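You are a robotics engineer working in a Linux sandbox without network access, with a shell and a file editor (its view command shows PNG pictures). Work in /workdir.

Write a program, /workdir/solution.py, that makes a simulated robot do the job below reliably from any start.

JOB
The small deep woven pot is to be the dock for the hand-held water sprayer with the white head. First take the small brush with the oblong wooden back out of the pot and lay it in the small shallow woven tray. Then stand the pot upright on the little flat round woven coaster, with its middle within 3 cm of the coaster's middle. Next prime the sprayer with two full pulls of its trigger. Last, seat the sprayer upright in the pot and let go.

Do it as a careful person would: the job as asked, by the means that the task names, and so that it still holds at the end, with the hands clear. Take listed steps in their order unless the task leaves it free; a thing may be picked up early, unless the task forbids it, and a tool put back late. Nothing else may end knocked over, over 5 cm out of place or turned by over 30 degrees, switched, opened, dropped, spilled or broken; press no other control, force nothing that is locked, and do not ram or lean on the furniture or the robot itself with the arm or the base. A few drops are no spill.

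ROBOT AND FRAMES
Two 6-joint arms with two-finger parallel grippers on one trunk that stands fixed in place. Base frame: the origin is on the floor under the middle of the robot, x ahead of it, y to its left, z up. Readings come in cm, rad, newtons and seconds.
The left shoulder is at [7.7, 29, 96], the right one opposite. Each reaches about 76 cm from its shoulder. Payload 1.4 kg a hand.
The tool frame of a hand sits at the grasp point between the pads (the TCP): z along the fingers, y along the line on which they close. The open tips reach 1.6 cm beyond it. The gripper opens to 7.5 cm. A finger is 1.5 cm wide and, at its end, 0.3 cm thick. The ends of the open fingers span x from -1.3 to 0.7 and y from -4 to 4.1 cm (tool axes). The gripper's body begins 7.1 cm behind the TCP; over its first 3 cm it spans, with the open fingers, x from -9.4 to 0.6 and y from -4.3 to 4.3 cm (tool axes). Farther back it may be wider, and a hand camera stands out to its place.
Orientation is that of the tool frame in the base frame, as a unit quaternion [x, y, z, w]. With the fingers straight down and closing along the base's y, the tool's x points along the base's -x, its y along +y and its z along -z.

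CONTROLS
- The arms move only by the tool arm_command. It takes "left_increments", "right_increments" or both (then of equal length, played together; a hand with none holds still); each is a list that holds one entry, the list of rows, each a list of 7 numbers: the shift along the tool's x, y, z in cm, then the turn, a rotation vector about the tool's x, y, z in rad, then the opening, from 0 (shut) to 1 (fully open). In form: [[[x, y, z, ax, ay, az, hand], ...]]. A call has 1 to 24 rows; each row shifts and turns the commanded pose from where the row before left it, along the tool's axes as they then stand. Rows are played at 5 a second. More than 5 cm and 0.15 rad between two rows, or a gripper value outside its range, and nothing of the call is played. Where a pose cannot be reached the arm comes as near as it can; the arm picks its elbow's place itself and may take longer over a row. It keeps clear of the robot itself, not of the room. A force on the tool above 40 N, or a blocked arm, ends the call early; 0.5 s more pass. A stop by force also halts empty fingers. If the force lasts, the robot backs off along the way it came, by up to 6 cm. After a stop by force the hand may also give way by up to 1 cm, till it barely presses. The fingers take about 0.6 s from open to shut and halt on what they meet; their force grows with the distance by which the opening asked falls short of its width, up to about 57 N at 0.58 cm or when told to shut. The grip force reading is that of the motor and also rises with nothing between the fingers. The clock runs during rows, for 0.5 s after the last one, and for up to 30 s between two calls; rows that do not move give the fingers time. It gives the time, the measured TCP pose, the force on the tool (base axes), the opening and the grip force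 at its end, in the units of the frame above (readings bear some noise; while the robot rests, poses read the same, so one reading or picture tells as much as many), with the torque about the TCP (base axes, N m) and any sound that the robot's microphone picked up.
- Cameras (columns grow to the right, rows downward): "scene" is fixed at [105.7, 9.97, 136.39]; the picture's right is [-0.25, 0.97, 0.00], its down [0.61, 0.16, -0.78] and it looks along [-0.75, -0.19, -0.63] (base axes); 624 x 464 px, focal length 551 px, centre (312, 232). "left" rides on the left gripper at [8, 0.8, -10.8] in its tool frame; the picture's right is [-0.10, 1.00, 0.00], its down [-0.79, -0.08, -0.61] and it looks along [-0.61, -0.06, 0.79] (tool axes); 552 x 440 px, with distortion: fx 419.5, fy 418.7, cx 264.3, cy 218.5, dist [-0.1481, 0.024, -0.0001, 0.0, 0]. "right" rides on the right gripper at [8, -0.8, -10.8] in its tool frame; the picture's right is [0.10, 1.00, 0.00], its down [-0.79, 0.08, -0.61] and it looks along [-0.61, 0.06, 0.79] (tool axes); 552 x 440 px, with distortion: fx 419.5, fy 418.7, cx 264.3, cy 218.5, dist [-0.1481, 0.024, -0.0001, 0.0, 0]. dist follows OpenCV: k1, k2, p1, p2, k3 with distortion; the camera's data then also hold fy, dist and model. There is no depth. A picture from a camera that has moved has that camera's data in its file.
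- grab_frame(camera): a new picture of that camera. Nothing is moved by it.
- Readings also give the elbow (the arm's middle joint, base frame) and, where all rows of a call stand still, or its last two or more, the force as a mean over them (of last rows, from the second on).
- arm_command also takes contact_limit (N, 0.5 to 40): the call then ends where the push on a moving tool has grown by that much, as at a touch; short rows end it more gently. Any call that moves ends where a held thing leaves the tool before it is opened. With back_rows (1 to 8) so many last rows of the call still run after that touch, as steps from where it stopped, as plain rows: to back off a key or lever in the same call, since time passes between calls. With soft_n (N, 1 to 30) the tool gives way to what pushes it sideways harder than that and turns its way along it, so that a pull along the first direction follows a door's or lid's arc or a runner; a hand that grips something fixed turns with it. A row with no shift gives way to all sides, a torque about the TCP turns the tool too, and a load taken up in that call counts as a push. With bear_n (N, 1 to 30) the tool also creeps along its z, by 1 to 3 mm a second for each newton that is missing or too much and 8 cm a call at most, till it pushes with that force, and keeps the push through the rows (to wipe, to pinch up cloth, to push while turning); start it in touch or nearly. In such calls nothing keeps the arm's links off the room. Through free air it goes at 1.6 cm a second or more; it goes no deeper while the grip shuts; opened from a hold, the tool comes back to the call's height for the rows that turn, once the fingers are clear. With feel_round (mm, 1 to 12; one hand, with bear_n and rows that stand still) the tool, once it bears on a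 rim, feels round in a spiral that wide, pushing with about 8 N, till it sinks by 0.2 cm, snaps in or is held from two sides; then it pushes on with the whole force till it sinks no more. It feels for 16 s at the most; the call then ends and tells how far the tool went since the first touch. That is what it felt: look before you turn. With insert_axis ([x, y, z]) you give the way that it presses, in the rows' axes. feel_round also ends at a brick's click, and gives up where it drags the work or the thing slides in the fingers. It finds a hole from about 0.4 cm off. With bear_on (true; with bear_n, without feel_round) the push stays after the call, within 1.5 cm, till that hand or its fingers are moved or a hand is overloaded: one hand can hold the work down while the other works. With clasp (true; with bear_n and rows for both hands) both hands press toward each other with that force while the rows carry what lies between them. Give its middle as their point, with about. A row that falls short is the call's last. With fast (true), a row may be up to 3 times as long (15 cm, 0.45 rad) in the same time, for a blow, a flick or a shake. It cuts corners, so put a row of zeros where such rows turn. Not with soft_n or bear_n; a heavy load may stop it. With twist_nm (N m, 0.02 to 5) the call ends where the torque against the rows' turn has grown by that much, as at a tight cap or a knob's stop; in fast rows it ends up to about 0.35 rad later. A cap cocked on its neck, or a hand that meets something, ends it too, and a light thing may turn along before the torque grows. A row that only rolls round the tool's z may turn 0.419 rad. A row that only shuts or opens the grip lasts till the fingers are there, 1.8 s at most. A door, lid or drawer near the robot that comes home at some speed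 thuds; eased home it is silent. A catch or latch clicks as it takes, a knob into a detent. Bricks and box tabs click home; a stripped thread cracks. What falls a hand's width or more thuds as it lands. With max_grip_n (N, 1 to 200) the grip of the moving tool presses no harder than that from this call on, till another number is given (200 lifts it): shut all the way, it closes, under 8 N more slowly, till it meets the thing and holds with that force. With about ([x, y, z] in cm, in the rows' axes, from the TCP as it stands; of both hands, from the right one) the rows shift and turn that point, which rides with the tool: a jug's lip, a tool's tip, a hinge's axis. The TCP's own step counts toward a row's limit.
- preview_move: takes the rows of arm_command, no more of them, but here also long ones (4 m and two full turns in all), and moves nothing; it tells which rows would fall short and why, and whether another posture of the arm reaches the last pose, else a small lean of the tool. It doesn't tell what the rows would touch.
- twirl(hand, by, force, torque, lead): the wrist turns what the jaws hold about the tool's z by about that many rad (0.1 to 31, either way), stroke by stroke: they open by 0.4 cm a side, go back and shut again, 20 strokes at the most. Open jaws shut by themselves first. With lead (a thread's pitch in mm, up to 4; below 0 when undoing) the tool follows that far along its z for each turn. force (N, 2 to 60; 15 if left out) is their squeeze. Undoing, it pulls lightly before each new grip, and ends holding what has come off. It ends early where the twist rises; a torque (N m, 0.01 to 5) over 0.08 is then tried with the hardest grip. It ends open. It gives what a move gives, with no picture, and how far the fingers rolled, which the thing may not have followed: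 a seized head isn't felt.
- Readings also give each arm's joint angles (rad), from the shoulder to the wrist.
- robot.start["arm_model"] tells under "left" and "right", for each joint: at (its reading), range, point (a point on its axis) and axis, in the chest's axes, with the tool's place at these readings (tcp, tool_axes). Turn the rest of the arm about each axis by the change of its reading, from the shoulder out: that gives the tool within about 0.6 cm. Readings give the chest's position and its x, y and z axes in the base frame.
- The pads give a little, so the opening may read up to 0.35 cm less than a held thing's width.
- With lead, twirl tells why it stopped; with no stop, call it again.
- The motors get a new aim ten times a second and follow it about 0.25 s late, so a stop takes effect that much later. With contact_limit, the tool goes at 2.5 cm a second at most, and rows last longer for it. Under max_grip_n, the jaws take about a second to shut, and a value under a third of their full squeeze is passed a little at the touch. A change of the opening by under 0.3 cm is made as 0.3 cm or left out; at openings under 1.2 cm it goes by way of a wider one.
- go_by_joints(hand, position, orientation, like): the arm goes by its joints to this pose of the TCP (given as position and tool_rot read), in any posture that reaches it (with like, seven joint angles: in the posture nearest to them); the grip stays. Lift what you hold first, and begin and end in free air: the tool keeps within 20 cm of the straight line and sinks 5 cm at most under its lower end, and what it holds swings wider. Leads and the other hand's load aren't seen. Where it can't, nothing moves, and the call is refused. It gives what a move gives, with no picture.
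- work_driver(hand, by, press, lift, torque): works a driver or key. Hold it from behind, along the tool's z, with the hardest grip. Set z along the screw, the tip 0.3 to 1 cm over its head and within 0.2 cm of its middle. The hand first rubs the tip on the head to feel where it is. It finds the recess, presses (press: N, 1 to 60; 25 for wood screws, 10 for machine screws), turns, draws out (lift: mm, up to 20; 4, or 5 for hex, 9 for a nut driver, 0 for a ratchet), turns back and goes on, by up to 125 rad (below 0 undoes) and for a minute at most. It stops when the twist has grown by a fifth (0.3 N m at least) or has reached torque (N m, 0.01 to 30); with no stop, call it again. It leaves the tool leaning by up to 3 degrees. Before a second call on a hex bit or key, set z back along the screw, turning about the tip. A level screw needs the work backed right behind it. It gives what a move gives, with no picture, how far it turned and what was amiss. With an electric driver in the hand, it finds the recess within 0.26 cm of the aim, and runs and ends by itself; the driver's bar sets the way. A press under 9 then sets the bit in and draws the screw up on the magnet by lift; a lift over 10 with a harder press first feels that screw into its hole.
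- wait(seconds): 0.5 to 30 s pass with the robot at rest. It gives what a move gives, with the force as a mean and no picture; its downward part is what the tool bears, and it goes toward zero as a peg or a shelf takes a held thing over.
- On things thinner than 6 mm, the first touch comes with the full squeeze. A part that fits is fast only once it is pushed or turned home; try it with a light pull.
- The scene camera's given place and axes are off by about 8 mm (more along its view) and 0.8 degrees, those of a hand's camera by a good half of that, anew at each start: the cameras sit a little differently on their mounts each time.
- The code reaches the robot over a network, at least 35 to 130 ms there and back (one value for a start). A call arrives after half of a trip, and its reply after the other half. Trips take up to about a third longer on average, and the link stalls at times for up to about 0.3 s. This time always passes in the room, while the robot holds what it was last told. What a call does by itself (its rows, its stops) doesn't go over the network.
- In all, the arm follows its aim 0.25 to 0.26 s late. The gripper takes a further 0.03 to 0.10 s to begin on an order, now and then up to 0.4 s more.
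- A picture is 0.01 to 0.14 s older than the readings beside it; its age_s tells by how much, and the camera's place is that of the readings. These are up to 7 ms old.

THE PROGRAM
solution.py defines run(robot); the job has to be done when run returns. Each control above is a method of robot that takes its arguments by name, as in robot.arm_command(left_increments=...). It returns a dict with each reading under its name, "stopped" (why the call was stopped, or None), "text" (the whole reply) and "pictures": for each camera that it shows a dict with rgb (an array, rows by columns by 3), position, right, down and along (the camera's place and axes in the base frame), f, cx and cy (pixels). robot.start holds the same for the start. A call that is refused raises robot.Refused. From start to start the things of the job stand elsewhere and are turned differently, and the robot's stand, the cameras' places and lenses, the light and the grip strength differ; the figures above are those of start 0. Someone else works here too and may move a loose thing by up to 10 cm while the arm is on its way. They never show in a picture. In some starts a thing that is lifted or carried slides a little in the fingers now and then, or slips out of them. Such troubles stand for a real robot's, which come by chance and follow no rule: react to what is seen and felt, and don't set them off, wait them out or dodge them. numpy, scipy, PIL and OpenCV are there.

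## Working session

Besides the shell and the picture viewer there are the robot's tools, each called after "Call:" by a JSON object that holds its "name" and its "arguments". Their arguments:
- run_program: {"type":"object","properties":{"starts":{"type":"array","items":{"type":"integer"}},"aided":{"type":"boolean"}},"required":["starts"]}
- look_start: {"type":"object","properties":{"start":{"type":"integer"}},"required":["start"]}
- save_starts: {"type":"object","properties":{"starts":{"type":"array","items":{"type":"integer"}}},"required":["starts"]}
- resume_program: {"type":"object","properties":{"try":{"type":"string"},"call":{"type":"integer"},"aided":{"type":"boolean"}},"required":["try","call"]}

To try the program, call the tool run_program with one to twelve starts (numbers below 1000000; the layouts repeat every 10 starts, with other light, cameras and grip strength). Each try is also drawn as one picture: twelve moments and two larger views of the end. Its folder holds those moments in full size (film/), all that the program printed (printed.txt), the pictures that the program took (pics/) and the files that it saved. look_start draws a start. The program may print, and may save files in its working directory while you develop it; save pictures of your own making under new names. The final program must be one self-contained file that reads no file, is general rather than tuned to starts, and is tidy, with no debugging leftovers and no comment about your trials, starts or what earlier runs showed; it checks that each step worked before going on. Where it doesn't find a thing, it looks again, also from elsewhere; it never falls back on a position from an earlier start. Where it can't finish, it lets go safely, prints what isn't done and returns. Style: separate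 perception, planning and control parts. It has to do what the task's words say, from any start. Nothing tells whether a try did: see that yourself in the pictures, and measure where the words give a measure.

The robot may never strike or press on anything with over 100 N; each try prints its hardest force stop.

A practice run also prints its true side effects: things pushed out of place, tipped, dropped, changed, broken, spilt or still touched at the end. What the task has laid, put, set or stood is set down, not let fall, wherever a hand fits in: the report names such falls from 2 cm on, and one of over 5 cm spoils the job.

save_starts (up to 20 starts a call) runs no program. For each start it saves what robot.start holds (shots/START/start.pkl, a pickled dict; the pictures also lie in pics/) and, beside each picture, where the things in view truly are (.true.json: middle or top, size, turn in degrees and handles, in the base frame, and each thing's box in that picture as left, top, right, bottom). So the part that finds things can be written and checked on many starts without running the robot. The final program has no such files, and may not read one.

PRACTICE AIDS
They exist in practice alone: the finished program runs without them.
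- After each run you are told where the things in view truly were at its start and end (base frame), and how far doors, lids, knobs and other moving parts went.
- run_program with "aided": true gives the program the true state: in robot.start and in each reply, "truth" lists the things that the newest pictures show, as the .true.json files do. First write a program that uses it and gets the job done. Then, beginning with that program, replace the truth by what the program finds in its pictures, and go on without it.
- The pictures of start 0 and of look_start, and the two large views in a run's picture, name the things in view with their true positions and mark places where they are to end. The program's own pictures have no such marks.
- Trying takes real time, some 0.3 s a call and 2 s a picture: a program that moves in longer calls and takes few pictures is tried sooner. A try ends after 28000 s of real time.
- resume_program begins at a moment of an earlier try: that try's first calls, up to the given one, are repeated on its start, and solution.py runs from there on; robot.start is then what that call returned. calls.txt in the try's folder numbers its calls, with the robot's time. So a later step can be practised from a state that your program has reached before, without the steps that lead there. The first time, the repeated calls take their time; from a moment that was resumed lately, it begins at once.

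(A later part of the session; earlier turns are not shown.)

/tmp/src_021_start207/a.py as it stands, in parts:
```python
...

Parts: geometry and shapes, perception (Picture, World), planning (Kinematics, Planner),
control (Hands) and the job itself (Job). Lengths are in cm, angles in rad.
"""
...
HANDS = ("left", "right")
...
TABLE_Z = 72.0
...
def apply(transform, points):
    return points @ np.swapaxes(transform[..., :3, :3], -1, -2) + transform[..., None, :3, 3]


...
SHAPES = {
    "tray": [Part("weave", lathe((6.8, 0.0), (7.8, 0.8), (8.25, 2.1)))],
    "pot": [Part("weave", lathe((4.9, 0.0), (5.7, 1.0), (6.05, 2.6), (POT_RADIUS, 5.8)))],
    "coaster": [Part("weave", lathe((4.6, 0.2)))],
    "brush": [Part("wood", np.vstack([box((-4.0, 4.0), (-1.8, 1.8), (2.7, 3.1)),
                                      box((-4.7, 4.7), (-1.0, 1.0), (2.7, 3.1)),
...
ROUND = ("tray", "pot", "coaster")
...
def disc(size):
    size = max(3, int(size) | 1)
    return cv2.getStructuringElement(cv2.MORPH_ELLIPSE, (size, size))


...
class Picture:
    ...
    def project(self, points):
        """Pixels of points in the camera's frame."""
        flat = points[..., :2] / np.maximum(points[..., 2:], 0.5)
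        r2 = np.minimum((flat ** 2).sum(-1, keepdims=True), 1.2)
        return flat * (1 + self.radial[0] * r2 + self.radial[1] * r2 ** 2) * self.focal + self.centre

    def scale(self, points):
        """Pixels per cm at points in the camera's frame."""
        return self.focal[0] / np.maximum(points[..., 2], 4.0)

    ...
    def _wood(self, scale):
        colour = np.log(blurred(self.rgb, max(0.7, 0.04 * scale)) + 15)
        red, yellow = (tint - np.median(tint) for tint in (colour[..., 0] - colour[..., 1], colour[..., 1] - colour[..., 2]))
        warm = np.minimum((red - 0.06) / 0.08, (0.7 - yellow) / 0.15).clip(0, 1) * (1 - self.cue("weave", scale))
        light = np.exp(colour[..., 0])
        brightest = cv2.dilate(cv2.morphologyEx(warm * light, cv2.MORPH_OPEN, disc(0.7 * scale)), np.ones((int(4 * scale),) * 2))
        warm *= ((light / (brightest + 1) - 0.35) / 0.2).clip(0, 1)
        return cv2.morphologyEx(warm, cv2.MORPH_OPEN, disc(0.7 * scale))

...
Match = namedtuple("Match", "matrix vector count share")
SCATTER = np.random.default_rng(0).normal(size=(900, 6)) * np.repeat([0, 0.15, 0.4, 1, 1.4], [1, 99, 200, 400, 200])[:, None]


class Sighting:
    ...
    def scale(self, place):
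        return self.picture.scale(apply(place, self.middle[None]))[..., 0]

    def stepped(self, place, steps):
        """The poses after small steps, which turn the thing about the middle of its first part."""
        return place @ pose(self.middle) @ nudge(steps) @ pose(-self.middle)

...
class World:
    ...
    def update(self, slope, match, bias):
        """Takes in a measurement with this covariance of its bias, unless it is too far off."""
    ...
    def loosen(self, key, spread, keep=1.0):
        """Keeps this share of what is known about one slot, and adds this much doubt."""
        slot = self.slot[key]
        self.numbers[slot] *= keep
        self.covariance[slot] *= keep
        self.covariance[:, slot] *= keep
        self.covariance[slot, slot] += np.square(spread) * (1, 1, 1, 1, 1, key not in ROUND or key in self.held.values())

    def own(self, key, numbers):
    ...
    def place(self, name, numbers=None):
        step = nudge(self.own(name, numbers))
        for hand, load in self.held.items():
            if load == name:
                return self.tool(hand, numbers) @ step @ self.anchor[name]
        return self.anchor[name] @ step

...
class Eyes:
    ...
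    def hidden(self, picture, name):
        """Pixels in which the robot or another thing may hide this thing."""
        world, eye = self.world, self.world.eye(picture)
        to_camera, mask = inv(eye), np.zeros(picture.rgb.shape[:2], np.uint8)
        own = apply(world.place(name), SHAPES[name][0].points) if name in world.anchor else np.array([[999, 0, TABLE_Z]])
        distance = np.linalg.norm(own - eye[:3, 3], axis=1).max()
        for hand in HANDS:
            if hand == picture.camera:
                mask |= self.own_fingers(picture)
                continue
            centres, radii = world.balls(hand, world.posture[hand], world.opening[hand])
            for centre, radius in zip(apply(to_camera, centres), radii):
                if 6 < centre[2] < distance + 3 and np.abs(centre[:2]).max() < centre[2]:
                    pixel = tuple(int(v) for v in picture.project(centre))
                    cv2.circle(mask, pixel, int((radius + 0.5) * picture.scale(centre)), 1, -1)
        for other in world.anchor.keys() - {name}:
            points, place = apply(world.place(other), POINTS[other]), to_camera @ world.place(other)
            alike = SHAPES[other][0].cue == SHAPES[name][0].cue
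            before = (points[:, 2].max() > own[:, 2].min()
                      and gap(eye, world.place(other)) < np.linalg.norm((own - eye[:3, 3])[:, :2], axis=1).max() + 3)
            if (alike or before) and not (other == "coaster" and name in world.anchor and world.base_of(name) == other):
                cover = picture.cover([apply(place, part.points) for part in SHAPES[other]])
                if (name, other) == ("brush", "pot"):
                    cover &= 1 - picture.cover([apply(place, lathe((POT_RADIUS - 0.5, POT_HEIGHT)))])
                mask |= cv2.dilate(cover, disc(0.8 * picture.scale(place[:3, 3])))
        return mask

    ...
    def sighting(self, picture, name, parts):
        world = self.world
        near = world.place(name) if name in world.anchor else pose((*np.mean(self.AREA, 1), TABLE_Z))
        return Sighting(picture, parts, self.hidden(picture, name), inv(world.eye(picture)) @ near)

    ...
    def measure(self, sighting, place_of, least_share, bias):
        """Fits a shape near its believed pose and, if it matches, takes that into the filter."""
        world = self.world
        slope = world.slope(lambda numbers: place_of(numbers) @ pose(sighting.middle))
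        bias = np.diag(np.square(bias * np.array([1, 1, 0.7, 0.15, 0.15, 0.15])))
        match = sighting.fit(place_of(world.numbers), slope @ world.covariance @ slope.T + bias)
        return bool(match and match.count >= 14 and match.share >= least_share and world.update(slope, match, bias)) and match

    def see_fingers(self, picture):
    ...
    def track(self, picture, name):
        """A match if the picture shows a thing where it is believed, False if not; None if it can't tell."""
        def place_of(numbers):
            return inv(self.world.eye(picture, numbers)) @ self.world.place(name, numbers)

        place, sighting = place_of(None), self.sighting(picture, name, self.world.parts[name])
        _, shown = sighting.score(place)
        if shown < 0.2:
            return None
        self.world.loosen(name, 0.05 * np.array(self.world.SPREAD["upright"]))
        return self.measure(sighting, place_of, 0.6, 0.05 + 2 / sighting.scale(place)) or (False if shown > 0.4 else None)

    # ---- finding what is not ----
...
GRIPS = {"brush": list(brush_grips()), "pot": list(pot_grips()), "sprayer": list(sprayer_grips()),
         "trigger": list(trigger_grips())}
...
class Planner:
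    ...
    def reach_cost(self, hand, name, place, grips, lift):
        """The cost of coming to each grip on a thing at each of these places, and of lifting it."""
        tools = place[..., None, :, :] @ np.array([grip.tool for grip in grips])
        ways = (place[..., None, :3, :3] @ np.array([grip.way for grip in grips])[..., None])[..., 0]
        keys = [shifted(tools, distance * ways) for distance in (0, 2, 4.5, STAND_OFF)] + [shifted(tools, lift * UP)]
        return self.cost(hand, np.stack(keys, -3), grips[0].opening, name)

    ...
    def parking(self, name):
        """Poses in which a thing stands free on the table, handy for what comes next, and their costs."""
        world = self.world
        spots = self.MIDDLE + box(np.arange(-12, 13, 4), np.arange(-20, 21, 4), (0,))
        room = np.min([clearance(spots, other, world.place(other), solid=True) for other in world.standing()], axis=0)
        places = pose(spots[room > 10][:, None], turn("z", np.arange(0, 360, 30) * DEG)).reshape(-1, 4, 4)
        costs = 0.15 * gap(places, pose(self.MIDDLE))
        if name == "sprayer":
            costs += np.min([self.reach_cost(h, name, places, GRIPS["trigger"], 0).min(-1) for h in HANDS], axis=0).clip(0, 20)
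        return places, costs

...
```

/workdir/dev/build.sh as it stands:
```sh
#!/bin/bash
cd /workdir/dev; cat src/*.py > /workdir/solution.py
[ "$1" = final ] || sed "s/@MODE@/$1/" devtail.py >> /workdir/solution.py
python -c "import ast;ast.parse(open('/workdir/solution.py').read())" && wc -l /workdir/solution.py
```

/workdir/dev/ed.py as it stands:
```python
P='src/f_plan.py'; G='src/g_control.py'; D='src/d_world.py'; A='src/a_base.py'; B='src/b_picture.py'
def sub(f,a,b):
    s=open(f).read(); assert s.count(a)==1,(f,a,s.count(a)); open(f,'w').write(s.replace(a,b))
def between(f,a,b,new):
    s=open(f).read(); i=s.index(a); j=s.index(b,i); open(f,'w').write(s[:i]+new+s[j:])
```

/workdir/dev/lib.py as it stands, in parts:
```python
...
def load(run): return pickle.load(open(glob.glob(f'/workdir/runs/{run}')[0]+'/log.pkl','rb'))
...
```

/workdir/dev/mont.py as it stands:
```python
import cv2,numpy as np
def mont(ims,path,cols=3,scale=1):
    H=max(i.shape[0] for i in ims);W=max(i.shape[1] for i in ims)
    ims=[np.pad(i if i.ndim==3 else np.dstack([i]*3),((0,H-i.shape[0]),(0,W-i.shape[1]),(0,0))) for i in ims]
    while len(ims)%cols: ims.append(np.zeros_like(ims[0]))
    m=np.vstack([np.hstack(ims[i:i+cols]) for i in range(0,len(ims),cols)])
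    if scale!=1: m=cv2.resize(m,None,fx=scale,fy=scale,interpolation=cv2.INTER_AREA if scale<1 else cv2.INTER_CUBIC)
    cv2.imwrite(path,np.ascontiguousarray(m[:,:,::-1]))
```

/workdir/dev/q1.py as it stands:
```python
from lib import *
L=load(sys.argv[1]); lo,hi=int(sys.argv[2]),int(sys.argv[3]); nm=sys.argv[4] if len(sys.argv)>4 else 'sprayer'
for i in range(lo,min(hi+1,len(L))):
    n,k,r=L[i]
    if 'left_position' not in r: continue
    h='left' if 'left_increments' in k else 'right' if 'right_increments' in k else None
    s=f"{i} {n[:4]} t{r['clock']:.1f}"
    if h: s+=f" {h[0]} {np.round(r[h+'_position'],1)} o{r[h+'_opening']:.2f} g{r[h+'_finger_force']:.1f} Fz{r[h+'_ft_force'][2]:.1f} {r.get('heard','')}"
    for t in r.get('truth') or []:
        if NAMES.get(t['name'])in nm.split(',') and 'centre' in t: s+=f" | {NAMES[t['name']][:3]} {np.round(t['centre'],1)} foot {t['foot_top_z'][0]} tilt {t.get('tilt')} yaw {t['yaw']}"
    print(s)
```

```bash
cd /workdir/dev; python q1.py 022_start213 104 132 sprayer,pot 2>&1 | cut -c1-250 | tail -32; python - <<'E' 2>&1 | tail -20
from lib import *
L=load('022_start213')
for i in (112,117,121,122):
    n,k,r=L[i]; print(i,r['text'][:600].replace('\n',' | ')); print(np.round(np.array(k['right_increments'][0]),2))
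E
```

```text
104 arm_ t149.9 r [58.7  5.4 89. ] o6.51 g0.0 Fz-0.1  | pot [69.9 -5.4 75.3] foot 72.4 tilt 0 yaw -107.0 | spr [60.9  7.9 79.8] foot 72.0 tilt 0 yaw -90.0
106 arm_ t152.9 r [59.2  8.6 89.4] o6.51 g0.0 Fz2.2  | pot [69.9 -5.4 75.3] foot 72.4 tilt 0 yaw -107.0 | spr [60.9  7.9 79.8] foot 72.0 tilt 0 yaw -90.0
107 arm_ t155.1 r [59.2  8.6 89.2] o3.63 g22.9 Fz2.2  | pot [69.9 -5.4 75.3] foot 72.4 tilt 0 yaw -107.0 | spr [60.9  7.9 79.8] foot 72.0 tilt 0 yaw -89.0
108 arm_ t156.9 r [59.2  8.5 91.7] o3.63 g22.2 Fz-5.4  | pot [69.9 -5.4 75.3] foot 72.4 tilt 0 yaw -107.0 | spr [60.8  7.9 81.9] foot 74.1 tilt 0 yaw -90.0
109 arm_ t158.3 r [58.9  8.5 96.7] o3.63 g22.7 Fz-5.9  | pot [69.9 -5.4 75.3] foot 72.4 tilt 0 yaw -107.0 | spr [60.5  7.9 86.8] foot 79.0 tilt 1 yaw -89.0
110 arm_ t160.1 r [61.2  5.3 98. ] o3.63 g23.0 Fz-5.2  | pot [69.9 -5.4 75.3] foot 72.4 tilt 0 yaw -107.0 | spr [62.6  5.  88.1] foot 80.2 tilt 1 yaw -97.0
111 arm_ t161.7 r [63.8  1.3 98.4] o3.63 g23.3 Fz-6.0  | pot [69.9 -5.4 75.3] foot 72.4 tilt 0 yaw -107.0 | spr [65.3  1.1 88.4] foot 80.6 tilt 0 yaw -105.0
112 arm_ t163.8 r [66.3 -3.  96.1] o3.63 g22.6 Fz-1.0  | pot [69.9 -5.4 75.3] foot 72.4 tilt 0 yaw -107.0 | spr [67.3 -3.3 86.3] foot 78.3 tilt 3 yaw -114.0
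116 arm_ t168.6 r [66.8 -4.  96.4] o3.63 g22.3 Fz-7.3  | pot [69.9 -5.4 75.3] foot 72.4 tilt 0 yaw -107.0 | spr [67.8 -4.8 86.2] foot 78.1 tilt 4 yaw -121.0
117 arm_ t170.9 r [67.9 -5.1 95.5] o3.63 g22.5 Fz-1.3  | pot [69.9 -5.4 75.3] foot 72.4 tilt 0 yaw -107.0 | spr [68.7 -6.  85.4] foot 77.3 tilt 6 yaw -132.0
121 arm_ t176.0 r [68.  -5.4 94.6] o3.63 g22.5 Fz-0.9  | pot [69.9 -5.4 75.3] foot 72.4 tilt 0 yaw -107.0 | spr [69.  -6.4 84.5] foot 76.4 tilt 6 yaw -135.0
122 arm_ t177.9 r [67.9 -5.5 94. ] o3.63 g22.7 Fz-1.4  | pot [69.9 -5.4 75.3] foot 72.4 tilt 0 yaw -107.0 | spr [68.7 -6.4 83.9] foot 75.7 tilt 6 yaw -134.0
123 arm_ t179.3 r [68.2 -5.3 96.4] o3.63 g22.5 Fz-6.1  | pot [69.9 -5.4 75.3] foot 72.4 tilt 0 yaw -107.0 | spr [69.7 -6.1 85.9] foot 77.8 tilt 4 yaw -134.0
124 arm_ t181.3 r [69.1 -5.2 91.6] o3.63 g22.2 Fz2.1  | pot [69.9 -5.4 75.3] foot 72.4 tilt 0 yaw -107.0 | spr [70.9 -5.6 81.4] foot 73.4 tilt 3 yaw -134.0
125 arm_ t182.5 r [68.6 -5.  90.9] o3.63 g22.0 Fz-1.7  | pot [69.9 -5.4 75.3] foot 72.4 tilt 0 yaw -107.0 | spr [70.6 -5.8 80.7] foot 72.7 tilt 4 yaw -134.0
126 arm_ t183.5 r [68.7 -5.  90.9] o3.63 g22.4 Fz0.8  | pot [69.9 -5.4 75.3] foot 72.4 tilt 0 yaw -107.0 | spr [70.8 -5.7 80.8] foot 72.7 tilt 4 yaw -134.0
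127 arm_ t184.2 r [68.8 -5.  90.9] o3.63 g22.6 Fz1.1  | pot [69.9 -5.4 75.3] foot 72.4 tilt 0 yaw -107.0 | spr [70.9 -5.7 80.8] foot 72.7 tilt 4 yaw -134.0
128 arm_ t185.8 r [69.2 -4.9 92.6] o6.51 g0.1 Fz-0.6  | pot [69.9 -5.4 75.3] foot 72.4 tilt 0 yaw -107.0 | spr [71.3 -6.1 80.6] foot 72.8 tilt 0 yaw -135.0
129 arm_ t187.2 r [69.1 -4.8 91.8] o6.51 g0.1 Fz0.9  | pot [69.9 -5.4 75.3] foot 72.4 tilt 0 yaw -107.0 | spr [71.3 -6.1 80.6] foot 72.8 tilt 0 yaw -135.0
130 arm_ t188.6 r [66.5 -6.6 90.4] o6.51 g0.0 Fz-3.9  | pot [69.9 -5.4 75.3] foot 72.4 tilt 0 yaw -107.0 | spr [71.3 -6.1 80.6] foot 72.8 tilt 0 yaw -135.0
131 arm_ t189.8 r [64.3 -8.  90.5] o6.51 g0.0 Fz-4.4  | pot [69.9 -5.4 75.3] foot 72.4 tilt 0 yaw -107.0 | spr [71.3 -6.1 80.6] foot 72.8 tilt 0 yaw -135.0
132 arm_ t191.0 r [61.9 -9.8 90.7] o6.51 g0.1 Fz-5.2  | pot [69.9 -5.4 75.3] foot 72.4 tilt 0 yaw -107.0 | spr [71.3 -6.1 80.6] foot 72.8 tilt 0 yaw -135.0
 [ 0.05 -0.86 -0.48  0.03  0.   -0.    0.  ]
 [ 0.06 -0.87 -0.45  0.03  0.   -0.    0.  ]
 [ 0.06 -0.89 -0.42  0.03  0.   -0.    0.  ]
 [ 0.08 -0.9  -0.4   0.03  0.   -0.    0.  ]]
117 clock: 170.9 | left_position: [30.8, 34.61, 96.95] | left_tool_rot: [0.363, 0.883, -0.082, 0.287] | left_ft_force: [-0.6, 1.4, -0.3] | left_torque: [-0.03, -0.01, -0.01] | left_opening: 7.49 | left_finger_force: 0.0 | left_joint angles: [-0.377, -0.318, 0.0, 2.168, 0.958, 1.056, -1.068] | left_elbow: [0.18, 27.71, 121.11] | right_position: [67.86, -5.12, 95.48] | right_tool_rot: [-0.26, 0.666, 0.212, 0.666] | right_ft_force: [-0.3, -0.1, -1.3] | right_torque: [0.04, -0.02, 0.02] | right_opening: 3.63 | right_finger_force: 22.5 | right_joint angles: [0.293, 0.857, 0.0, 1.492, -0.752, 1.185, -0.073] | right_elbow: [27.0, -23.7
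[[-1.29 -0.29  0.26  0.02 -0.02 -0.02  0.  ]
 [-1.28 -0.31  0.3   0.02 -0.02 -0.02  0.  ]
 [ 0.66 -0.16 -0.25  0.04  0.01  0.    0.  ]
 [ 0.06 -0.34 -0.    0.04 -0.   -0.01  0.  ]
 [-0.01 -0.35  0.01  0.04 -0.   -0.01  0.  ]
 [ 0.   -0.35  0.03  0.04 -0.   -0.01  0.  ]]
121 clock: 176.0 | left_position: [30.8, 34.61, 96.95] | left_tool_rot: [0.363, 0.883, -0.082, 0.287] | left_ft_force: [1.4, 0.0, -0.9] | left_torque: [0.01, -0.03, 0.03] | left_opening: 7.49 | left_finger_force: 0.0 | left_joint angles: [-0.377, -0.318, 0.0, 2.168, 0.958, 1.056, -1.068] | left_elbow: [0.18, 27.71, 121.11] | right_position: [68.05, -5.43, 94.65] | right_tool_rot: [-0.248, 0.667, 0.187, 0.677] | right_ft_force: [-0.3, -0.4, -0.9] | right_torque: [0.02, -0.05, -0.01] | right_opening: 3.63 | right_finger_force: 22.5 | right_joint angles: [0.304, 0.869, 0.0, 1.517, -0.801, 1.248, -0.091] | right_elbow: [27.11, -23.4
[[-1.07 -0.12  0.06  0.02 -0.03 -0.02  0.  ]
 [-1.06 -0.13  0.09  0.02 -0.03 -0.02  0.  ]
 [-1.36 -0.37  0.26  0.03 -0.05 -0.03  0.  ]]
122 clock: 177.9 | left_position: [30.8, 34.61, 96.95] | left_tool_rot: [0.363, 0.883, -0.082, 0.287] | left_ft_force: [-0.4, -0.3, 0.1] | left_torque: [0.04, 0.03, 0.01] | left_opening: 7.49 | left_finger_force: 0.1 | left_joint angles: [-0.377, -0.318, 0.0, 2.168, 0.958, 1.056, -1.068] | left_elbow: [0.18, 27.71, 121.11] | right_position: [67.89, -5.47, 93.95] | right_tool_rot: [-0.248, 0.673, 0.191, 0.67] | right_ft_force: [0.9, -0.6, -1.4] | right_torque: [0.0, -0.03, 0.02] | right_opening: 3.63 | right_finger_force: 22.7 | right_joint angles: [0.302, 0.874, 0.0, 1.524, -0.796, 1.243, -0.084] | right_elbow: [27.19, -23.38, 1
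[[-1.32 -0.15  0.12 -0.   -0.03 -0.01  0.  ]
 [-1.32 -0.16  0.16 -0.   -0.03 -0.01  0.  ]
 [-1.18 -0.23  0.16  0.   -0.03 -0.01  0.  ]
 [-1.18 -0.21  0.21  0.   -0.03 -0.01  0.  ]]
```

```bash
cd /workdir/dev; for g in 014 015 016 020 021 022; do python hz.py $g 2>&1 | grep -B30 blocked | grep -E "calls|blocked" | awk '/calls/{h=$1} /blocked/{c[h]++} END{for(k in c) print k,c[k]}'; done; python - <<'E' 2>&1 | tail -20
from lib import *
L=load('022_start213')
for i in (112,117,121,122):
    n,k,r=L[i]; print(i,r['stopped'])
E
```

```text
016_start157 1
022_start213 4
112 stopped in row 5 (right hand): the arm was blocked; the commanded pose is now the measured one
117 stopped in row 6 (right hand): the arm was blocked; the commanded pose is now the measured one
121 stopped in row 3 (right hand): the arm was blocked; the commanded pose is now the measured one
122 stopped in row 4 (right hand): the arm was blocked; the commanded pose is now the measured one
```

```bash
cd /workdir/dev; ./build.sh final; awk '{ if (length($0)>120) print FILENAME": "FNR": "length($0) }' src/*.py; python -m pyflakes ../solution.py 2>&1 | tail -3; python - <<'E' 2>&1 | tail
import ast,re
s=open('/workdir/solution.py').read(); t=ast.parse(s)
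names=set()
for n in ast.walk(t):
    if isinstance(n,(ast.FunctionDef,ast.ClassDef)): names.add(n.name)
    if isinstance(n,ast.Assign):
        for g in n.targets:
            for m in ast.walk(g):
                if isinstance(m,ast.Name): names.add(m.id)
                if isinstance(m,ast.Attribute): names.add(m.attr)
print([n for n in names if len(re.findall(r'\b'+n+r'\b',s))<2])
E
grep -n -i -E "truth|open\(|pickle|start [0-9]|trial|earlier|debug" ../solution.py
```

```text
1510 /workdir/solution.py
src/b_picture.py: 71: 125
src/b_picture.py: 74: 129
src/b_picture.py: 112: 125
src/b_picture.py: 211: 124
src/d_world.py: 54: 121
src/d_world.py: 210: 121
src/d_world.py: 251: 126
src/d_world.py: 272: 122
src/f_plan.py: 175: 127
python3.13: No module named pyflakes
['_wood', '_blue', '_weave', '_dark']
385:        trials = np.vstack([np.zeros(6), 1e-4 * np.eye(6)])
391:                misses = ((edge - self.picture.project(apply(self.stepped(place, step + trials), points))) * normal).sum(-1)
```

```bash
cd /workdir/dev; cp -r src src_bak_022; python - <<'E' 2>&1 | tail
from ed import *
sub(A,'''Parts: geometry and shapes, perception (Picture, World), planning (Kinematics, Planner),
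control (Hands) and the job itself (Job). Lengths are in cm, angles in rad.''',
'''Parts: geometry and shapes, perception (Picture, Sighting, World, Eyes), planning (Kinematics,
Planner), control (Hands, Skills) and the job itself (Job). Lengths are in cm, angles in rad.''')
sub(B,'''        red, yellow = (tint - np.median(tint) for tint in (colour[..., 0] - colour[..., 1], colour[..., 1] - colour[..., 2]))
''','''        tints = colour[..., 0] - colour[..., 1], colour[..., 1] - colour[..., 2]
        red, yellow = (tint - np.median(tint) for tint in tints)
''')
sub(B,'''        brightest = cv2.dilate(cv2.morphologyEx(warm * light, cv2.MORPH_OPEN, disc(0.7 * scale)), np.ones((int(4 * scale),) * 2))
''','''        patches = cv2.morphologyEx(warm * light, cv2.MORPH_OPEN, disc(0.7 * scale))
        brightest = cv2.dilate(patches, np.ones((int(4 * scale),) * 2))
''')
sub(B,'''SCATTER = np.random.default_rng(0).normal(size=(900, 6)) * np.repeat([0, 0.15, 0.4, 1, 1.4], [1, 99, 200, 400, 200])[:, None]
''','''
# Random steps of several sizes, with which the surroundings of a pose are sampled.
SCATTER = (np.random.default_rng(0).normal(size=(900, 6))
           * np.repeat([0, 0.15, 0.4, 1, 1.4], [1, 99, 200, 400, 200])[:, None])
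''')
sub(B,"trials = np.vstack","nudges = np.vstack")
sub(B,'''                misses = ((edge - self.picture.project(apply(self.stepped(place, step + trials), points))) * normal).sum(-1)
''','''                pixels = self.picture.project(apply(self.stepped(place, step + nudges), points))
                misses = ((edge - pixels) * normal).sum(-1)
''')
sub(D,'''        self.covariance[slot, slot] += np.square(spread) * (1, 1, 1, 1, 1, key not in ROUND or key in self.held.values())
''','''        has_heading = key not in ROUND or key in self.held.values()
        self.covariance[slot, slot] += np.square(spread) * (1, 1, 1, 1, 1, has_heading)
''')
sub(D,'''        own = apply(world.place(name), SHAPES[name][0].points) if name in world.anchor else np.array([[999, 0, TABLE_Z]])
''','''        far_off = np.array([[999, 0, TABLE_Z]])
        own = apply(world.place(name), SHAPES[name][0].points) if name in world.anchor else far_off
''')
sub(D,'''        return bool(match and match.count >= 14 and match.share >= least_share and world.update(slope, match, bias)) and match
''','''        good = match and match.count >= 14 and match.share >= least_share
        return match if good and world.update(slope, match, bias) else False
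''')
sub(D,'''        return self.measure(sighting, place_of, 0.6, 0.05 + 2 / sighting.scale(place)) or (False if shown > 0.4 else None)
''','''        match = self.measure(sighting, place_of, 0.6, 0.05 + 2 / sighting.scale(place))
        return match or (False if shown > 0.4 else None)
''')
sub(P,'''            costs += np.min([self.reach_cost(h, name, places, GRIPS["trigger"], 0).min(-1) for h in HANDS], axis=0).clip(0, 20)
''','''            priming = [self.reach_cost(hand, name, places, GRIPS["trigger"], 0).min(-1) for hand in HANDS]
            costs += np.min(priming, axis=0).clip(0, 20)
''')
E
./build.sh final; awk '{ if (length($0)>120) print FILENAME": "FNR": "length($0) }' src/*.py; cat rp.py | head -30
```

```text
1521 /workdir/solution.py
"""replay a logged run:  rp.py RUN [-v] [-r lo,hi] [-p call,call,...] [-f (follow the log even if the code differs)]"""
import sys,os,glob
run_=sys.argv[1]
if '-n' not in sys.argv:
    d=f'/tmp/src_{run_}'; os.makedirs(d,exist_ok=True); open(d+'/a.py','w').write(open(f'/workdir/runs/{run_}/solution.py').read().split('# ---- development only')[0]); os.environ['SRC']=d
from lib import *
import inspect
V='-v' in sys.argv
PICS=[int(x) for x in sys.argv[sys.argv.index('-p')+1].split(',')] if '-p' in sys.argv else []
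LO,HI=[int(x) for x in sys.argv[sys.argv.index('-r')+1].split(',')] if '-r' in sys.argv else (0,max(PICS)+3 if PICS else 9999)
L=load(run_); ZOOM=[sys.argv[sys.argv.index('-m')+1]] if '-m' in sys.argv else None
_t=open(f'/workdir/runs/{run_}/solution.py').read()
if '_MODE=' in _t: exec(_t[_t.index('_MODE='):])
class End(BaseException): pass
class R:
    class Refused(Exception): pass
    def __init__(s): s.start=unpack(L[0][2]); s.i=0; s.T=truth_poses(s.start.get('truth',[])); s.calls=[0,0,0]
    def __getattr__(s,n):
        def f(**k):
            if '_hook' in globals(): _hook(job,n,k)
            s.i+=1
            if s.i>=len(L) or s.i>HI: raise End
            if L[s.i][0]!=n or (n=='grab_frame' and k!=L[s.i][1]): print('DIVERGED at',s.i,n,L[s.i][0]); raise End
            r=L[s.i][2]; s.calls.append(s.i)
            if 'refused' in r: raise s.Refused(r['refused'])
            s.T.update(truth_poses(r.get('truth') or []))
            if n=='arm_command' and V and s.i>=LO:
                h='left' if 'left_increments' in k else 'right'; rows=np.array(L[s.i][1][h+'_increments'][0]); p=job.world.read[h]
                for row in rows: p=p@nudge(row[:6])
                e=(tcp(r,h)-p)[:3,3]; ang=np.linalg.norm(vector_of(tcp(r,h)[:3,:3]@p[:3,:3].T))/DEG
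```

Call:
{"name": "run_program", "arguments": {"starts": [230,231,232,233,234,235,236,237,238,239]}}

```text
start 230: the program ran to its end; ended at 189 s after 127 calls; force stops 0; side effects: none; picture: runs/023_start230/film.png
truly, at the start (base frame, cm): small bristle brush middle [39.2, -4.0, 74.1], turned -90.0 degrees; small woven tray middle [37.7, -23.3, 73.1], turned -164.0 degrees; woven pot middle [39.2, -4.0, 75.0], turned -90.0 degrees; woven coaster middle [63.7, -3.6, 72.2], turned 13.0 degrees; trigger of the sprayer middle [52.2, 15.9, 89.1], turned to -0.0 degrees (shut 0.0, open 20.0); water sprayer middle [52.2, 12.0, 79.8], turned -90.0 degrees; woven pot top [39.2, -4.0, 72.3], turned -90.0 degrees; spray head of the water sprayer middle [52.2, 13.7, 83.1], turned -90.0 degrees
truly, at the end (base frame, cm): small bristle brush middle [37.8, -23.2, 74.1], turned -119.0 degrees; small woven tray middle [37.7, -23.3, 73.1], turned -164.0 degrees; woven pot middle [64.0, -3.3, 75.3], turned -105.0 degrees; trigger of the sprayer middle [66.3, 0.6, 89.9], turned to -0.0 degrees (shut 0.0, open 20.0); water sprayer middle [64.3, -2.8, 80.6], turned -120.0 degrees; lid middle [46.0, -54.0, 83.9], turned -90.0 degrees; peeled vine middle [30.6, 52.5, 72.1]; whole vine middle [45.1, 46.3, 72.4]; whole vine middle [46.2, 47.0, 72.4]; wood varnish tin middle [46.0, -54.0, 77.8], turned -90.0 degrees; whole vine middle [46.2, 55.9, 72.4]; paint brush middle [58.2, -42.0, 72.8], turned 85.0 degrees
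truly, parts that move: trigger of the sprayer turns from 0 (shut) to 20 (open) degrees: -0 at the start, -0 to 20 on the way, -0 at the end
The job is done.

start 231: the program ran to its end; ended at 200 s after 133 calls; force stops 0; side effects: none; picture: runs/023_start231/film.png
truly, at the start (base frame, cm): small bristle brush middle [38.1, 1.0, 74.1], turned -90.0 degrees; small woven tray middle [38.0, -25.3, 73.1], turned -1.0 degrees; woven pot middle [38.1, 1.0, 75.0], turned -90.0 degrees; woven coaster middle [61.7, 1.9, 72.2], turned -115.0 degrees; trigger of the sprayer middle [51.1, 20.9, 89.1], turned to -0.0 degrees (shut 0.0, open 20.0); water sprayer middle [51.1, 17.0, 79.8], turned -90.0 degrees; woven pot top [38.1, 1.0, 72.3], turned -90.0 degrees; spray head of the water sprayer middle [51.1, 18.7, 83.1], turned -90.0 degrees; lid middle [46.0, -49.0, 83.9], turned -90.0 degrees
truly, at the end (base frame, cm): small bristle brush middle [38.3, -25.3, 74.1], turned -138.0 degrees; small woven tray middle [38.0, -25.3, 73.1], turned 0.0 degrees; woven pot middle [61.9, 1.7, 75.3], turned -105.0 degrees; trigger of the sprayer middle [65.1, 5.2, 89.9], turned to -0.0 degrees (shut 0.0, open 20.0); water sprayer middle [63.0, 1.9, 80.6], turned -122.0 degrees; lid middle [46.0, -49.0, 83.9], turned -90.0 degrees; wood varnish tin middle [46.0, -49.0, 77.8], turned -90.0 degrees; whole vine middle [45.1, 51.3, 72.4]; whole vine middle [46.2, 52.0, 72.4]; peeled vine middle [30.6, 57.5, 72.1]; paint brush middle [57.1, -37.0, 72.8], turned 85.0 degrees; whole vine middle [46.2, 60.9, 72.4]
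truly, parts that move: trigger of the sprayer turns from 0 (shut) to 20 (open) degrees: -0 at the start, -0 to 20 on the way, -0 at the end
The job is done.

start 232: the program ran to its end; ended at 196 s after 130 calls; force stops 0; side effects: none; picture: runs/023_start232/film.png
truly, at the start (base frame, cm): small bristle brush middle [47.0, -11.8, 74.1], turned -90.0 degrees; small woven tray middle [45.0, -32.4, 73.1], turned 90.0 degrees; woven pot middle [47.0, -11.8, 75.0], turned -90.0 degrees; woven coaster middle [67.9, -13.2, 72.2], turned -130.0 degrees; trigger of the sprayer middle [60.0, 8.1, 89.1], turned to -0.0 degrees (shut 0.0, open 20.0); water sprayer middle [60.0, 4.2, 79.8], turned -90.0 degrees; woven pot top [47.0, -11.8, 72.3], turned -90.0 degrees; lid middle [46.0, -49.0, 83.9], turned -90.0 degrees; spray head of the water sprayer middle [60.0, 5.9, 83.1], turned -90.0 degrees; wood varnish tin middle [46.0, -49.0, 77.8], turned -90.0 degrees
truly, at the end (base frame, cm): small bristle brush middle [44.5, -32.7, 74.1], turned -139.0 degrees; small woven tray middle [45.0, -32.4, 73.1], turned 90.0 degrees; woven pot middle [68.8, -12.6, 75.3], turned -99.0 degrees; woven coaster middle [67.9, -13.2, 72.2], turned -130.0 degrees; trigger of the sprayer middle [71.6, -8.2, 89.9], turned to -0.0 degrees (shut 0.0, open 20.0); water sprayer middle [69.9, -11.7, 80.6], turned -117.0 degrees; lid middle [46.0, -49.0, 83.9], turned -90.0 degrees; wood varnish tin middle [46.0, -49.0, 77.8], turned -90.0 degrees; whole vine middle [45.1, 51.3, 72.4]; whole vine middle [46.2, 52.0, 72.4]; whole vine middle [46.2, 60.9, 72.4]
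truly, parts that move: trigger of the sprayer turns from 0 (shut) to 20 (open) degrees: -0 at the start, -0 to 20 on the way, -0 at the end
The job is done.

start 233: the program ran to its end; ended at 215 s after 150 calls; force stops 0; side effects: none; picture: runs/023_start233/film.png
truly, at the start (base frame, cm): small bristle brush middle [48.0, -9.0, 74.1], turned -90.0 degrees; small woven tray middle [50.3, -29.3, 73.1], turned -66.0 degrees; woven pot middle [48.0, -9.0, 75.0], turned -90.0 degrees; woven coaster middle [69.9, -5.9, 72.2], turned -134.0 degrees; trigger of the sprayer middle [61.0, 10.9, 89.1], turned to -0.0 degrees (shut 0.0, open 20.0); water sprayer middle [61.0, 7.0, 79.8], turned -90.0 degrees; woven pot top [48.0, -9.0, 72.3], turned -90.0 degrees; spray head of the water sprayer middle [61.0, 8.7, 83.1], turned -90.0 degrees
truly, at the end (base frame, cm): small bristle brush middle [50.5, -29.3, 74.1], turned -142.0 degrees; small woven tray middle [50.3, -29.3, 73.1], turned -66.0 degrees; woven pot middle [71.1, -5.6, 75.3], turned -99.0 degrees; woven coaster middle [69.9, -5.9, 72.2], turned -134.0 degrees; trigger of the sprayer middle [73.7, -1.8, 89.9], turned to -0.0 degrees (shut 0.0, open 20.0); water sprayer middle [71.8, -5.3, 80.6], turned -119.0 degrees; woven pot top [71.1, -5.6, 72.7], turned -99.0 degrees; peeled vine middle [35.6, 47.5, 72.1]; whole vine middle [50.1, 41.3, 72.4]; whole vine middle [51.2, 42.0, 72.4]; lid middle [51.0, -59.0, 83.9], turned -90.0 degrees; whole vine middle [41.3, 56.3, 72.4]; whole vine middle [51.2, 50.9, 72.4]; wood varnish tin middle [51.0, -59.0, 77.8], turned -90.0 degrees; long whole vine middle [35.3, 67.5, 72.2]; whole vine middle [45.0, 66.3, 72.7]
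truly, parts that move: trigger of the sprayer turns from 0 (shut) to 20 (open) degrees: -0 at the start, -0 to 20 on the way, -0 at the end
The job is done.

start 234: the program ran to its end; ended at 207 s after 130 calls; force stops 0; side effects: none; picture: runs/023_start234/film.png
truly, at the start (base frame, cm): small bristle brush middle [47.0, -10.2, 74.1], turned -90.0 degrees; small woven tray middle [39.5, -27.1, 73.1], turned 92.0 degrees; woven pot middle [47.0, -10.2, 75.0], turned -90.0 degrees; woven coaster middle [71.1, -15.9, 72.2], turned 167.0 degrees; trigger of the sprayer middle [60.0, 9.7, 89.1], turned to -0.0 degrees (shut 0.0, open 20.0); water sprayer middle [60.0, 5.8, 79.8], turned -90.0 degrees; woven pot top [47.0, -10.2, 72.3], turned -90.0 degrees; spray head of the water sprayer middle [60.0, 7.5, 83.1], turned -90.0 degrees; lid middle [46.0, -49.0, 83.9], turned -90.0 degrees; wood varnish tin middle [46.0, -49.0, 77.8], turned -90.0 degrees
truly, at the end (base frame, cm): small bristle brush middle [39.7, -27.1, 74.1], turned -140.0 degrees; small woven tray middle [39.5, -27.1, 73.1], turned 92.0 degrees; woven pot middle [70.5, -15.8, 75.3], turned -74.0 degrees; trigger of the sprayer middle [72.9, -12.3, 89.9], turned to -0.0 degrees (shut 0.0, open 20.0); water sprayer middle [70.9, -15.7, 80.6], turned -121.0 degrees; lid middle [46.0, -49.0, 83.9], turned -90.0 degrees; wood varnish tin middle [46.0, -49.0, 77.8], turned -90.0 degrees; whole vine middle [45.1, 51.3, 72.4]; peeled vine middle [30.6, 57.5, 72.1]; whole vine middle [46.2, 52.0, 72.4]
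truly, parts that move: trigger of the sprayer turns from 0 (shut) to 20 (open) degrees: -0 at the start, -0 to 20 on the way, -0 at the end
The job is done.

start 235: the program ran to its end; ended at 185 s after 132 calls; force stops 0; side effects: none; picture: runs/023_start235/film.png
truly, at the start (base frame, cm): small bristle brush middle [47.0, 16.5, 74.1], turned -90.0 degrees; small woven tray middle [43.3, -13.7, 73.1], turned -148.0 degrees; woven pot middle [47.0, 16.5, 75.0], turned -90.0 degrees; woven coaster middle [68.6, 13.4, 72.2], turned -164.0 degrees; trigger of the sprayer middle [60.0, 36.4, 89.1], turned to -0.0 degrees (shut 0.0, open 20.0); water sprayer middle [60.0, 32.5, 79.8], turned -90.0 degrees; woven pot top [47.0, 16.5, 72.3], turned -90.0 degrees; lid middle [46.0, -49.0, 83.9], turned -90.0 degrees; wood varnish tin middle [46.0, -49.0, 77.8], turned -90.0 degrees; paint brush middle [66.0, -21.5, 72.8], turned 85.0 degrees; spray head of the water sprayer middle [60.0, 34.2, 83.1], turned -90.0 degrees; whole vine middle [45.1, 51.3, 72.4]; whole vine middle [46.2, 52.0, 72.4]; peeled vine middle [30.6, 57.6, 72.1]
truly, at the end (base frame, cm): small bristle brush middle [43.3, -13.8, 74.1], turned -69.0 degrees; small woven tray middle [43.3, -13.7, 73.1], turned -147.0 degrees; woven pot middle [69.3, 13.4, 75.3], turned -100.0 degrees; woven coaster middle [68.6, 13.4, 72.2], turned -164.0 degrees; trigger of the sprayer middle [72.2, 15.8, 89.9], turned to -0.0 degrees (shut 0.0, open 20.0); water sprayer middle [69.7, 12.7, 80.6], turned -129.0 degrees; lid middle [46.0, -49.0, 83.9], turned -90.0 degrees; wood varnish tin middle [46.0, -49.0, 77.8], turned -90.0 degrees; whole vine middle [45.1, 51.3,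 72.4]; peeled vine middle [30.6, 57.6, 72.1]; whole vine middle [46.2, 52.0, 72.4]; whole vine middle [46.1, 60.9, 72.4]; whole vine middle [36.3, 66.3, 72.4]
truly, parts that move: trigger of the sprayer turns from 0 (shut) to 20 (open) degrees: -0 at the start, -0 to 20 on the way, -0 at the end
The job is done.

start 236: the program ran to its end; ended at 214 s after 138 calls; force stops 0; side effects: none; picture: runs/023_start236/film.png
truly, at the start (base frame, cm): small bristle brush middle [54.6, -9.0, 74.1], turned -90.0 degrees; small woven tray middle [59.3, -30.2, 73.1], turned -170.0 degrees; woven pot middle [54.6, -9.0, 75.0], turned -90.0 degrees; woven coaster middle [74.1, -5.2, 72.2], turned -151.0 degrees; trigger of the sprayer middle [67.6, 10.9, 89.1], turned to -0.0 degrees (shut 0.0, open 20.0); water sprayer middle [67.6, 7.0, 79.8], turned -90.0 degrees; woven pot top [54.6, -9.0, 72.3], turned -90.0 degrees; spray head of the water sprayer middle [67.6, 8.7, 83.1], turned -90.0 degrees
truly, at the end (base frame, cm): small bristle brush middle [59.5, -30.3, 74.1], turned -149.0 degrees; small woven tray middle [59.3, -30.2, 73.1], turned -170.0 degrees; woven pot middle [74.3, -5.6, 75.3], turned -69.0 degrees; trigger of the sprayer middle [76.2, -1.5, 89.9], turned to -0.0 degrees (shut 0.0, open 20.0); water sprayer middle [75.0, -5.3, 80.6], turned -108.0 degrees; peeled vine middle [30.6, 47.5, 72.1]; whole vine middle [45.1, 41.3, 72.4]; whole vine middle [46.2, 42.0, 72.4]; lid middle [46.0, -59.0, 83.9], turned -90.0 degrees; whole vine middle [46.2, 50.9, 72.4]; wood varnish tin middle [46.0, -59.0, 77.8], turned -90.0 degrees; long whole vine middle [30.3, 67.5, 72.2]
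truly, parts that move: trigger of the sprayer turns from 0 (shut) to 20 (open) degrees: -0 at the start, -0 to 20 on the way, -0 at the end
The job is done.

start 237: the program ran to its end; ended at 197 s after 132 calls; force stops 0; side effects: none; picture: runs/023_start237/film.png
truly, at the start (base frame, cm): small bristle brush middle [52.0, -3.9, 74.1], turned -90.0 degrees; small woven tray middle [44.3, -23.5, 73.1], turned 112.0 degrees; woven pot middle [52.0, -3.9, 75.0], turned -90.0 degrees; woven coaster middle [72.4, 0.2, 72.2], turned -28.0 degrees; trigger of the sprayer middle [65.0, 16.0, 89.1], turned to -0.0 degrees (shut 0.0, open 20.0); water sprayer middle [65.0, 12.1, 79.8], turned -90.0 degrees; woven pot top [52.0, -3.9, 72.3], turned -90.0 degrees; spray head of the water sprayer middle [65.0, 13.8, 83.1], turned -90.0 degrees
truly, at the end (base frame, cm): small bristle brush middle [44.9, -23.3, 74.1], turned -129.0 degrees; small woven tray middle [44.3, -23.5, 73.1], turned 112.0 degrees; woven pot middle [71.5, 0.5, 75.3], turned -80.0 degrees; woven coaster middle [72.4, 0.2, 72.2], turned -28.0 degrees; trigger of the sprayer middle [73.7, 4.2, 89.9], turned to -0.0 degrees (shut 0.0, open 20.0); water sprayer middle [72.5, 0.5, 80.6], turned -109.0 degrees; peeled vine middle [35.6, 47.5, 72.1]; whole vine middle [50.1, 41.3, 72.4]; whole vine middle [51.2, 42.0, 72.4]; whole vine middle [41.3, 56.3, 72.4]; lid middle [51.0, -59.0, 83.9], turned -90.0 degrees; whole vine middle [51.2, 50.9, 72.4]; wood varnish tin middle [51.0, -59.0, 77.8], turned -90.0 degrees; long whole vine middle [35.3, 67.5, 72.2]; whole vine middle [45.0, 66.3, 72.7]
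truly, parts that move: trigger of the sprayer turns from 0 (shut) to 20 (open) degrees: -0 at the start, -0 to 20 on the way, -0 at the end
The job is done.

start 238: the program ran to its end; ended at 203 s after 132 calls; force stops 0; side effects: none; picture: runs/023_start238/film.png
truly, at the start (base frame, cm): small bristle brush middle [47.0, 1.9, 74.1], turned -90.0 degrees; small woven tray middle [43.6, -22.7, 73.1], turned -8.0 degrees; woven pot middle [47.0, 1.9, 75.0], turned -90.0 degrees; woven coaster middle [66.3, 2.2, 72.2], turned -152.0 degrees; trigger of the sprayer middle [60.0, 21.8, 89.1], turned to -0.0 degrees (shut 0.0, open 20.0); water sprayer middle [60.0, 17.9, 79.8], turned -90.0 degrees; woven pot top [47.0, 1.9, 72.3], turned -90.0 degrees; spray head of the water sprayer middle [60.0, 19.6, 83.1], turned -90.0 degrees; whole vine middle [45.1, 46.3, 72.4]
truly, at the end (base frame, cm): small bristle brush middle [43.9, -22.6, 74.1], turned -129.0 degrees; small woven tray middle [43.6, -22.7, 73.1], turned -8.0 degrees; woven pot middle [67.0, 2.3, 75.3], turned -110.0 degrees; woven coaster middle [66.3, 2.2, 72.2], turned -152.0 degrees; trigger of the sprayer middle [69.7, 5.9, 89.9], turned to -0.0 degrees (shut 0.0, open 20.0); water sprayer middle [68.4, 2.2, 80.6], turned -108.0 degrees; peeled vine middle [30.6, 52.5, 72.1]; whole vine middle [45.1, 46.3, 72.4]; whole vine middle [46.2, 47.0, 72.4]; wood varnish tin middle [46.0, -54.0, 77.8], turned -90.0 degrees; whole vine middle [46.2, 55.9, 72.4]; whole vine middle [36.3, 61.3, 72.4]; paint brush middle [66.0, -36.1, 72.8], turned 85.0 degrees
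truly, parts that move: trigger of the sprayer turns from 0 (shut) to 20 (open) degrees: -0 at the start, -0 to 20 on the way, -0 at the end
The job is done.

start 239: the program ran to its end; ended at 207 s after 132 calls; force stops 0; side effects: none; picture: runs/023_start239/film.png
truly, at the start (base frame, cm): small bristle brush middle [47.0, -0.6, 74.1], turned -90.0 degrees; small woven tray middle [46.9, -31.9, 73.1], turned -36.0 degrees; woven pot middle [47.0, -0.6, 75.0], turned -90.0 degrees; woven coaster middle [64.7, -1.4, 72.2], turned 11.0 degrees; trigger of the sprayer middle [60.0, 19.3, 89.1], turned to -0.0 degrees (shut 0.0, open 20.0); water sprayer middle [60.0, 15.4, 79.8], turned -90.0 degrees; woven pot top [47.0, -0.6, 72.3], turned -90.0 degrees; spray head of the water sprayer middle [60.0, 17.1, 83.1], turned -90.0 degrees
truly, at the end (base frame, cm): small bristle brush middle [47.0, -31.9, 74.1], turned -140.0 degrees; small woven tray middle [46.9, -31.9, 73.1], turned -36.0 degrees; woven pot middle [65.3, -1.1, 75.3], turned -119.0 degrees; woven coaster middle [64.7, -1.4, 72.2], turned 11.0 degrees; trigger of the sprayer middle [67.9, 2.4, 89.9], turned to -0.0 degrees (shut 0.0, open 20.0); water sprayer middle [66.5, -1.2, 80.6], turned -112.0 degrees; peeled vine middle [30.6, 47.5, 72.1]; whole vine middle [45.1, 41.3, 72.4]; whole vine middle [46.2, 42.0, 72.4]; lid middle [46.0, -59.0, 83.9], turned -90.0 degrees; whole vine middle [36.3, 56.3, 72.4]; whole vine middle [46.2, 50.9, 72.4]; wood varnish tin middle [46.0, -59.0, 77.8], turned -90.0 degrees; long whole vine middle [30.3, 67.5, 72.2]; paint brush middle [66.0, -38.6, 72.8], turned 85.0 degrees
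truly, parts that move: trigger of the sprayer turns from 0 (shut) to 20 (open) degrees: -0 at the start, -0 to 20 on the way, -0 at the end
The job is done.
```

View /workdir/runs/023_start233/film.png

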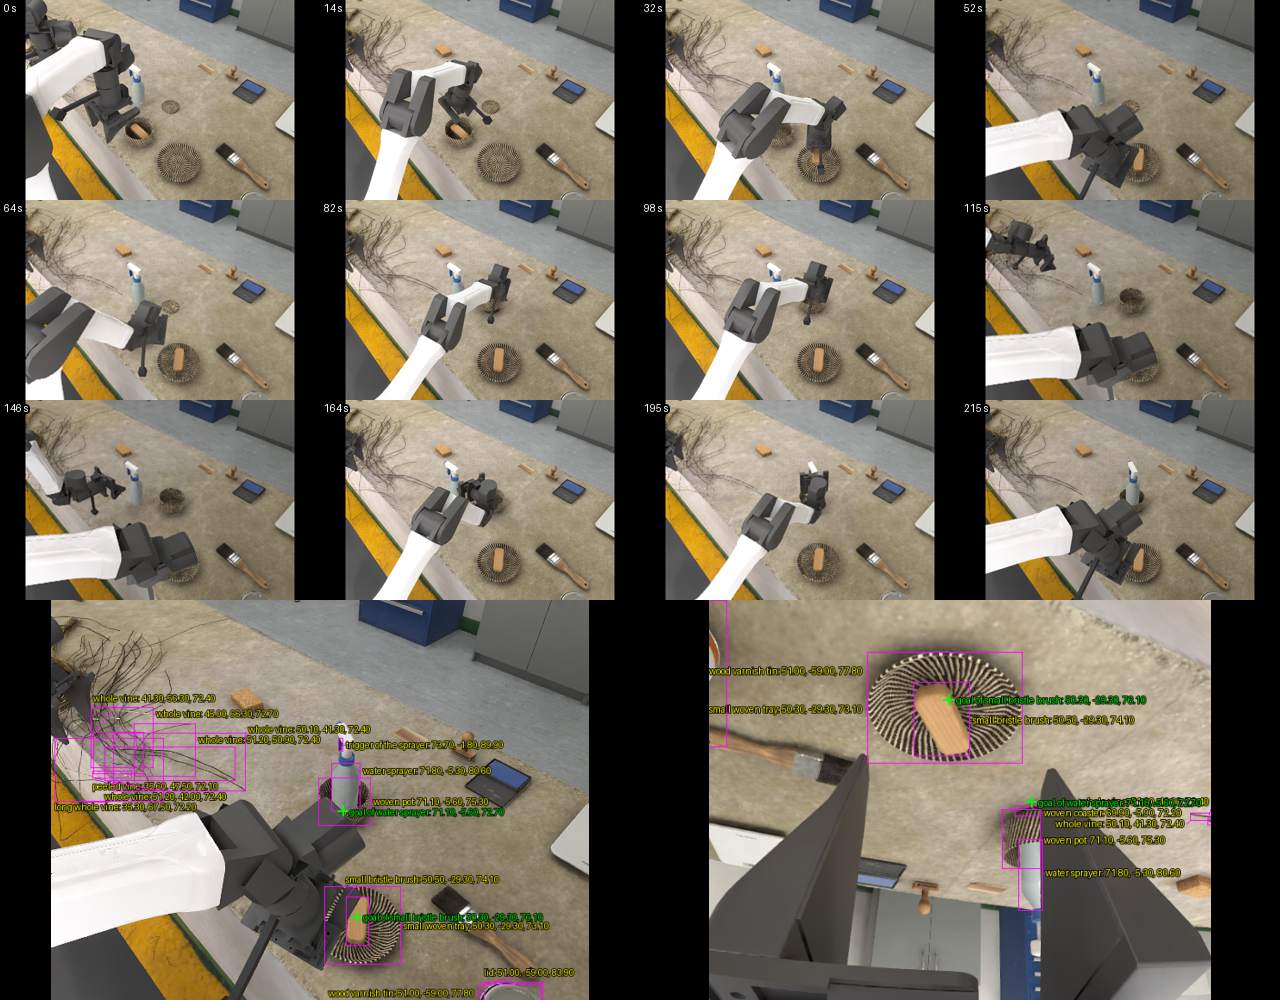

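```bash
cd /workdir; cp solution.py dev/solution_023.py; ls runs/023_start233 runs/023_start233/film; cat runs/023_start233/printed.txt
```

```text
runs/023_start233:
calls.txt
film
film.png
pics
printed.txt
solution.py

runs/023_start233/film:
00_0s.png
01_14s.png
02_32s.png
03_52s.png
04_64s.png
05_82s.png
06_98s.png
07_115s.png
08_146s.png
09_164s.png
10_195s.png
11_215s.png
The job is done.
```

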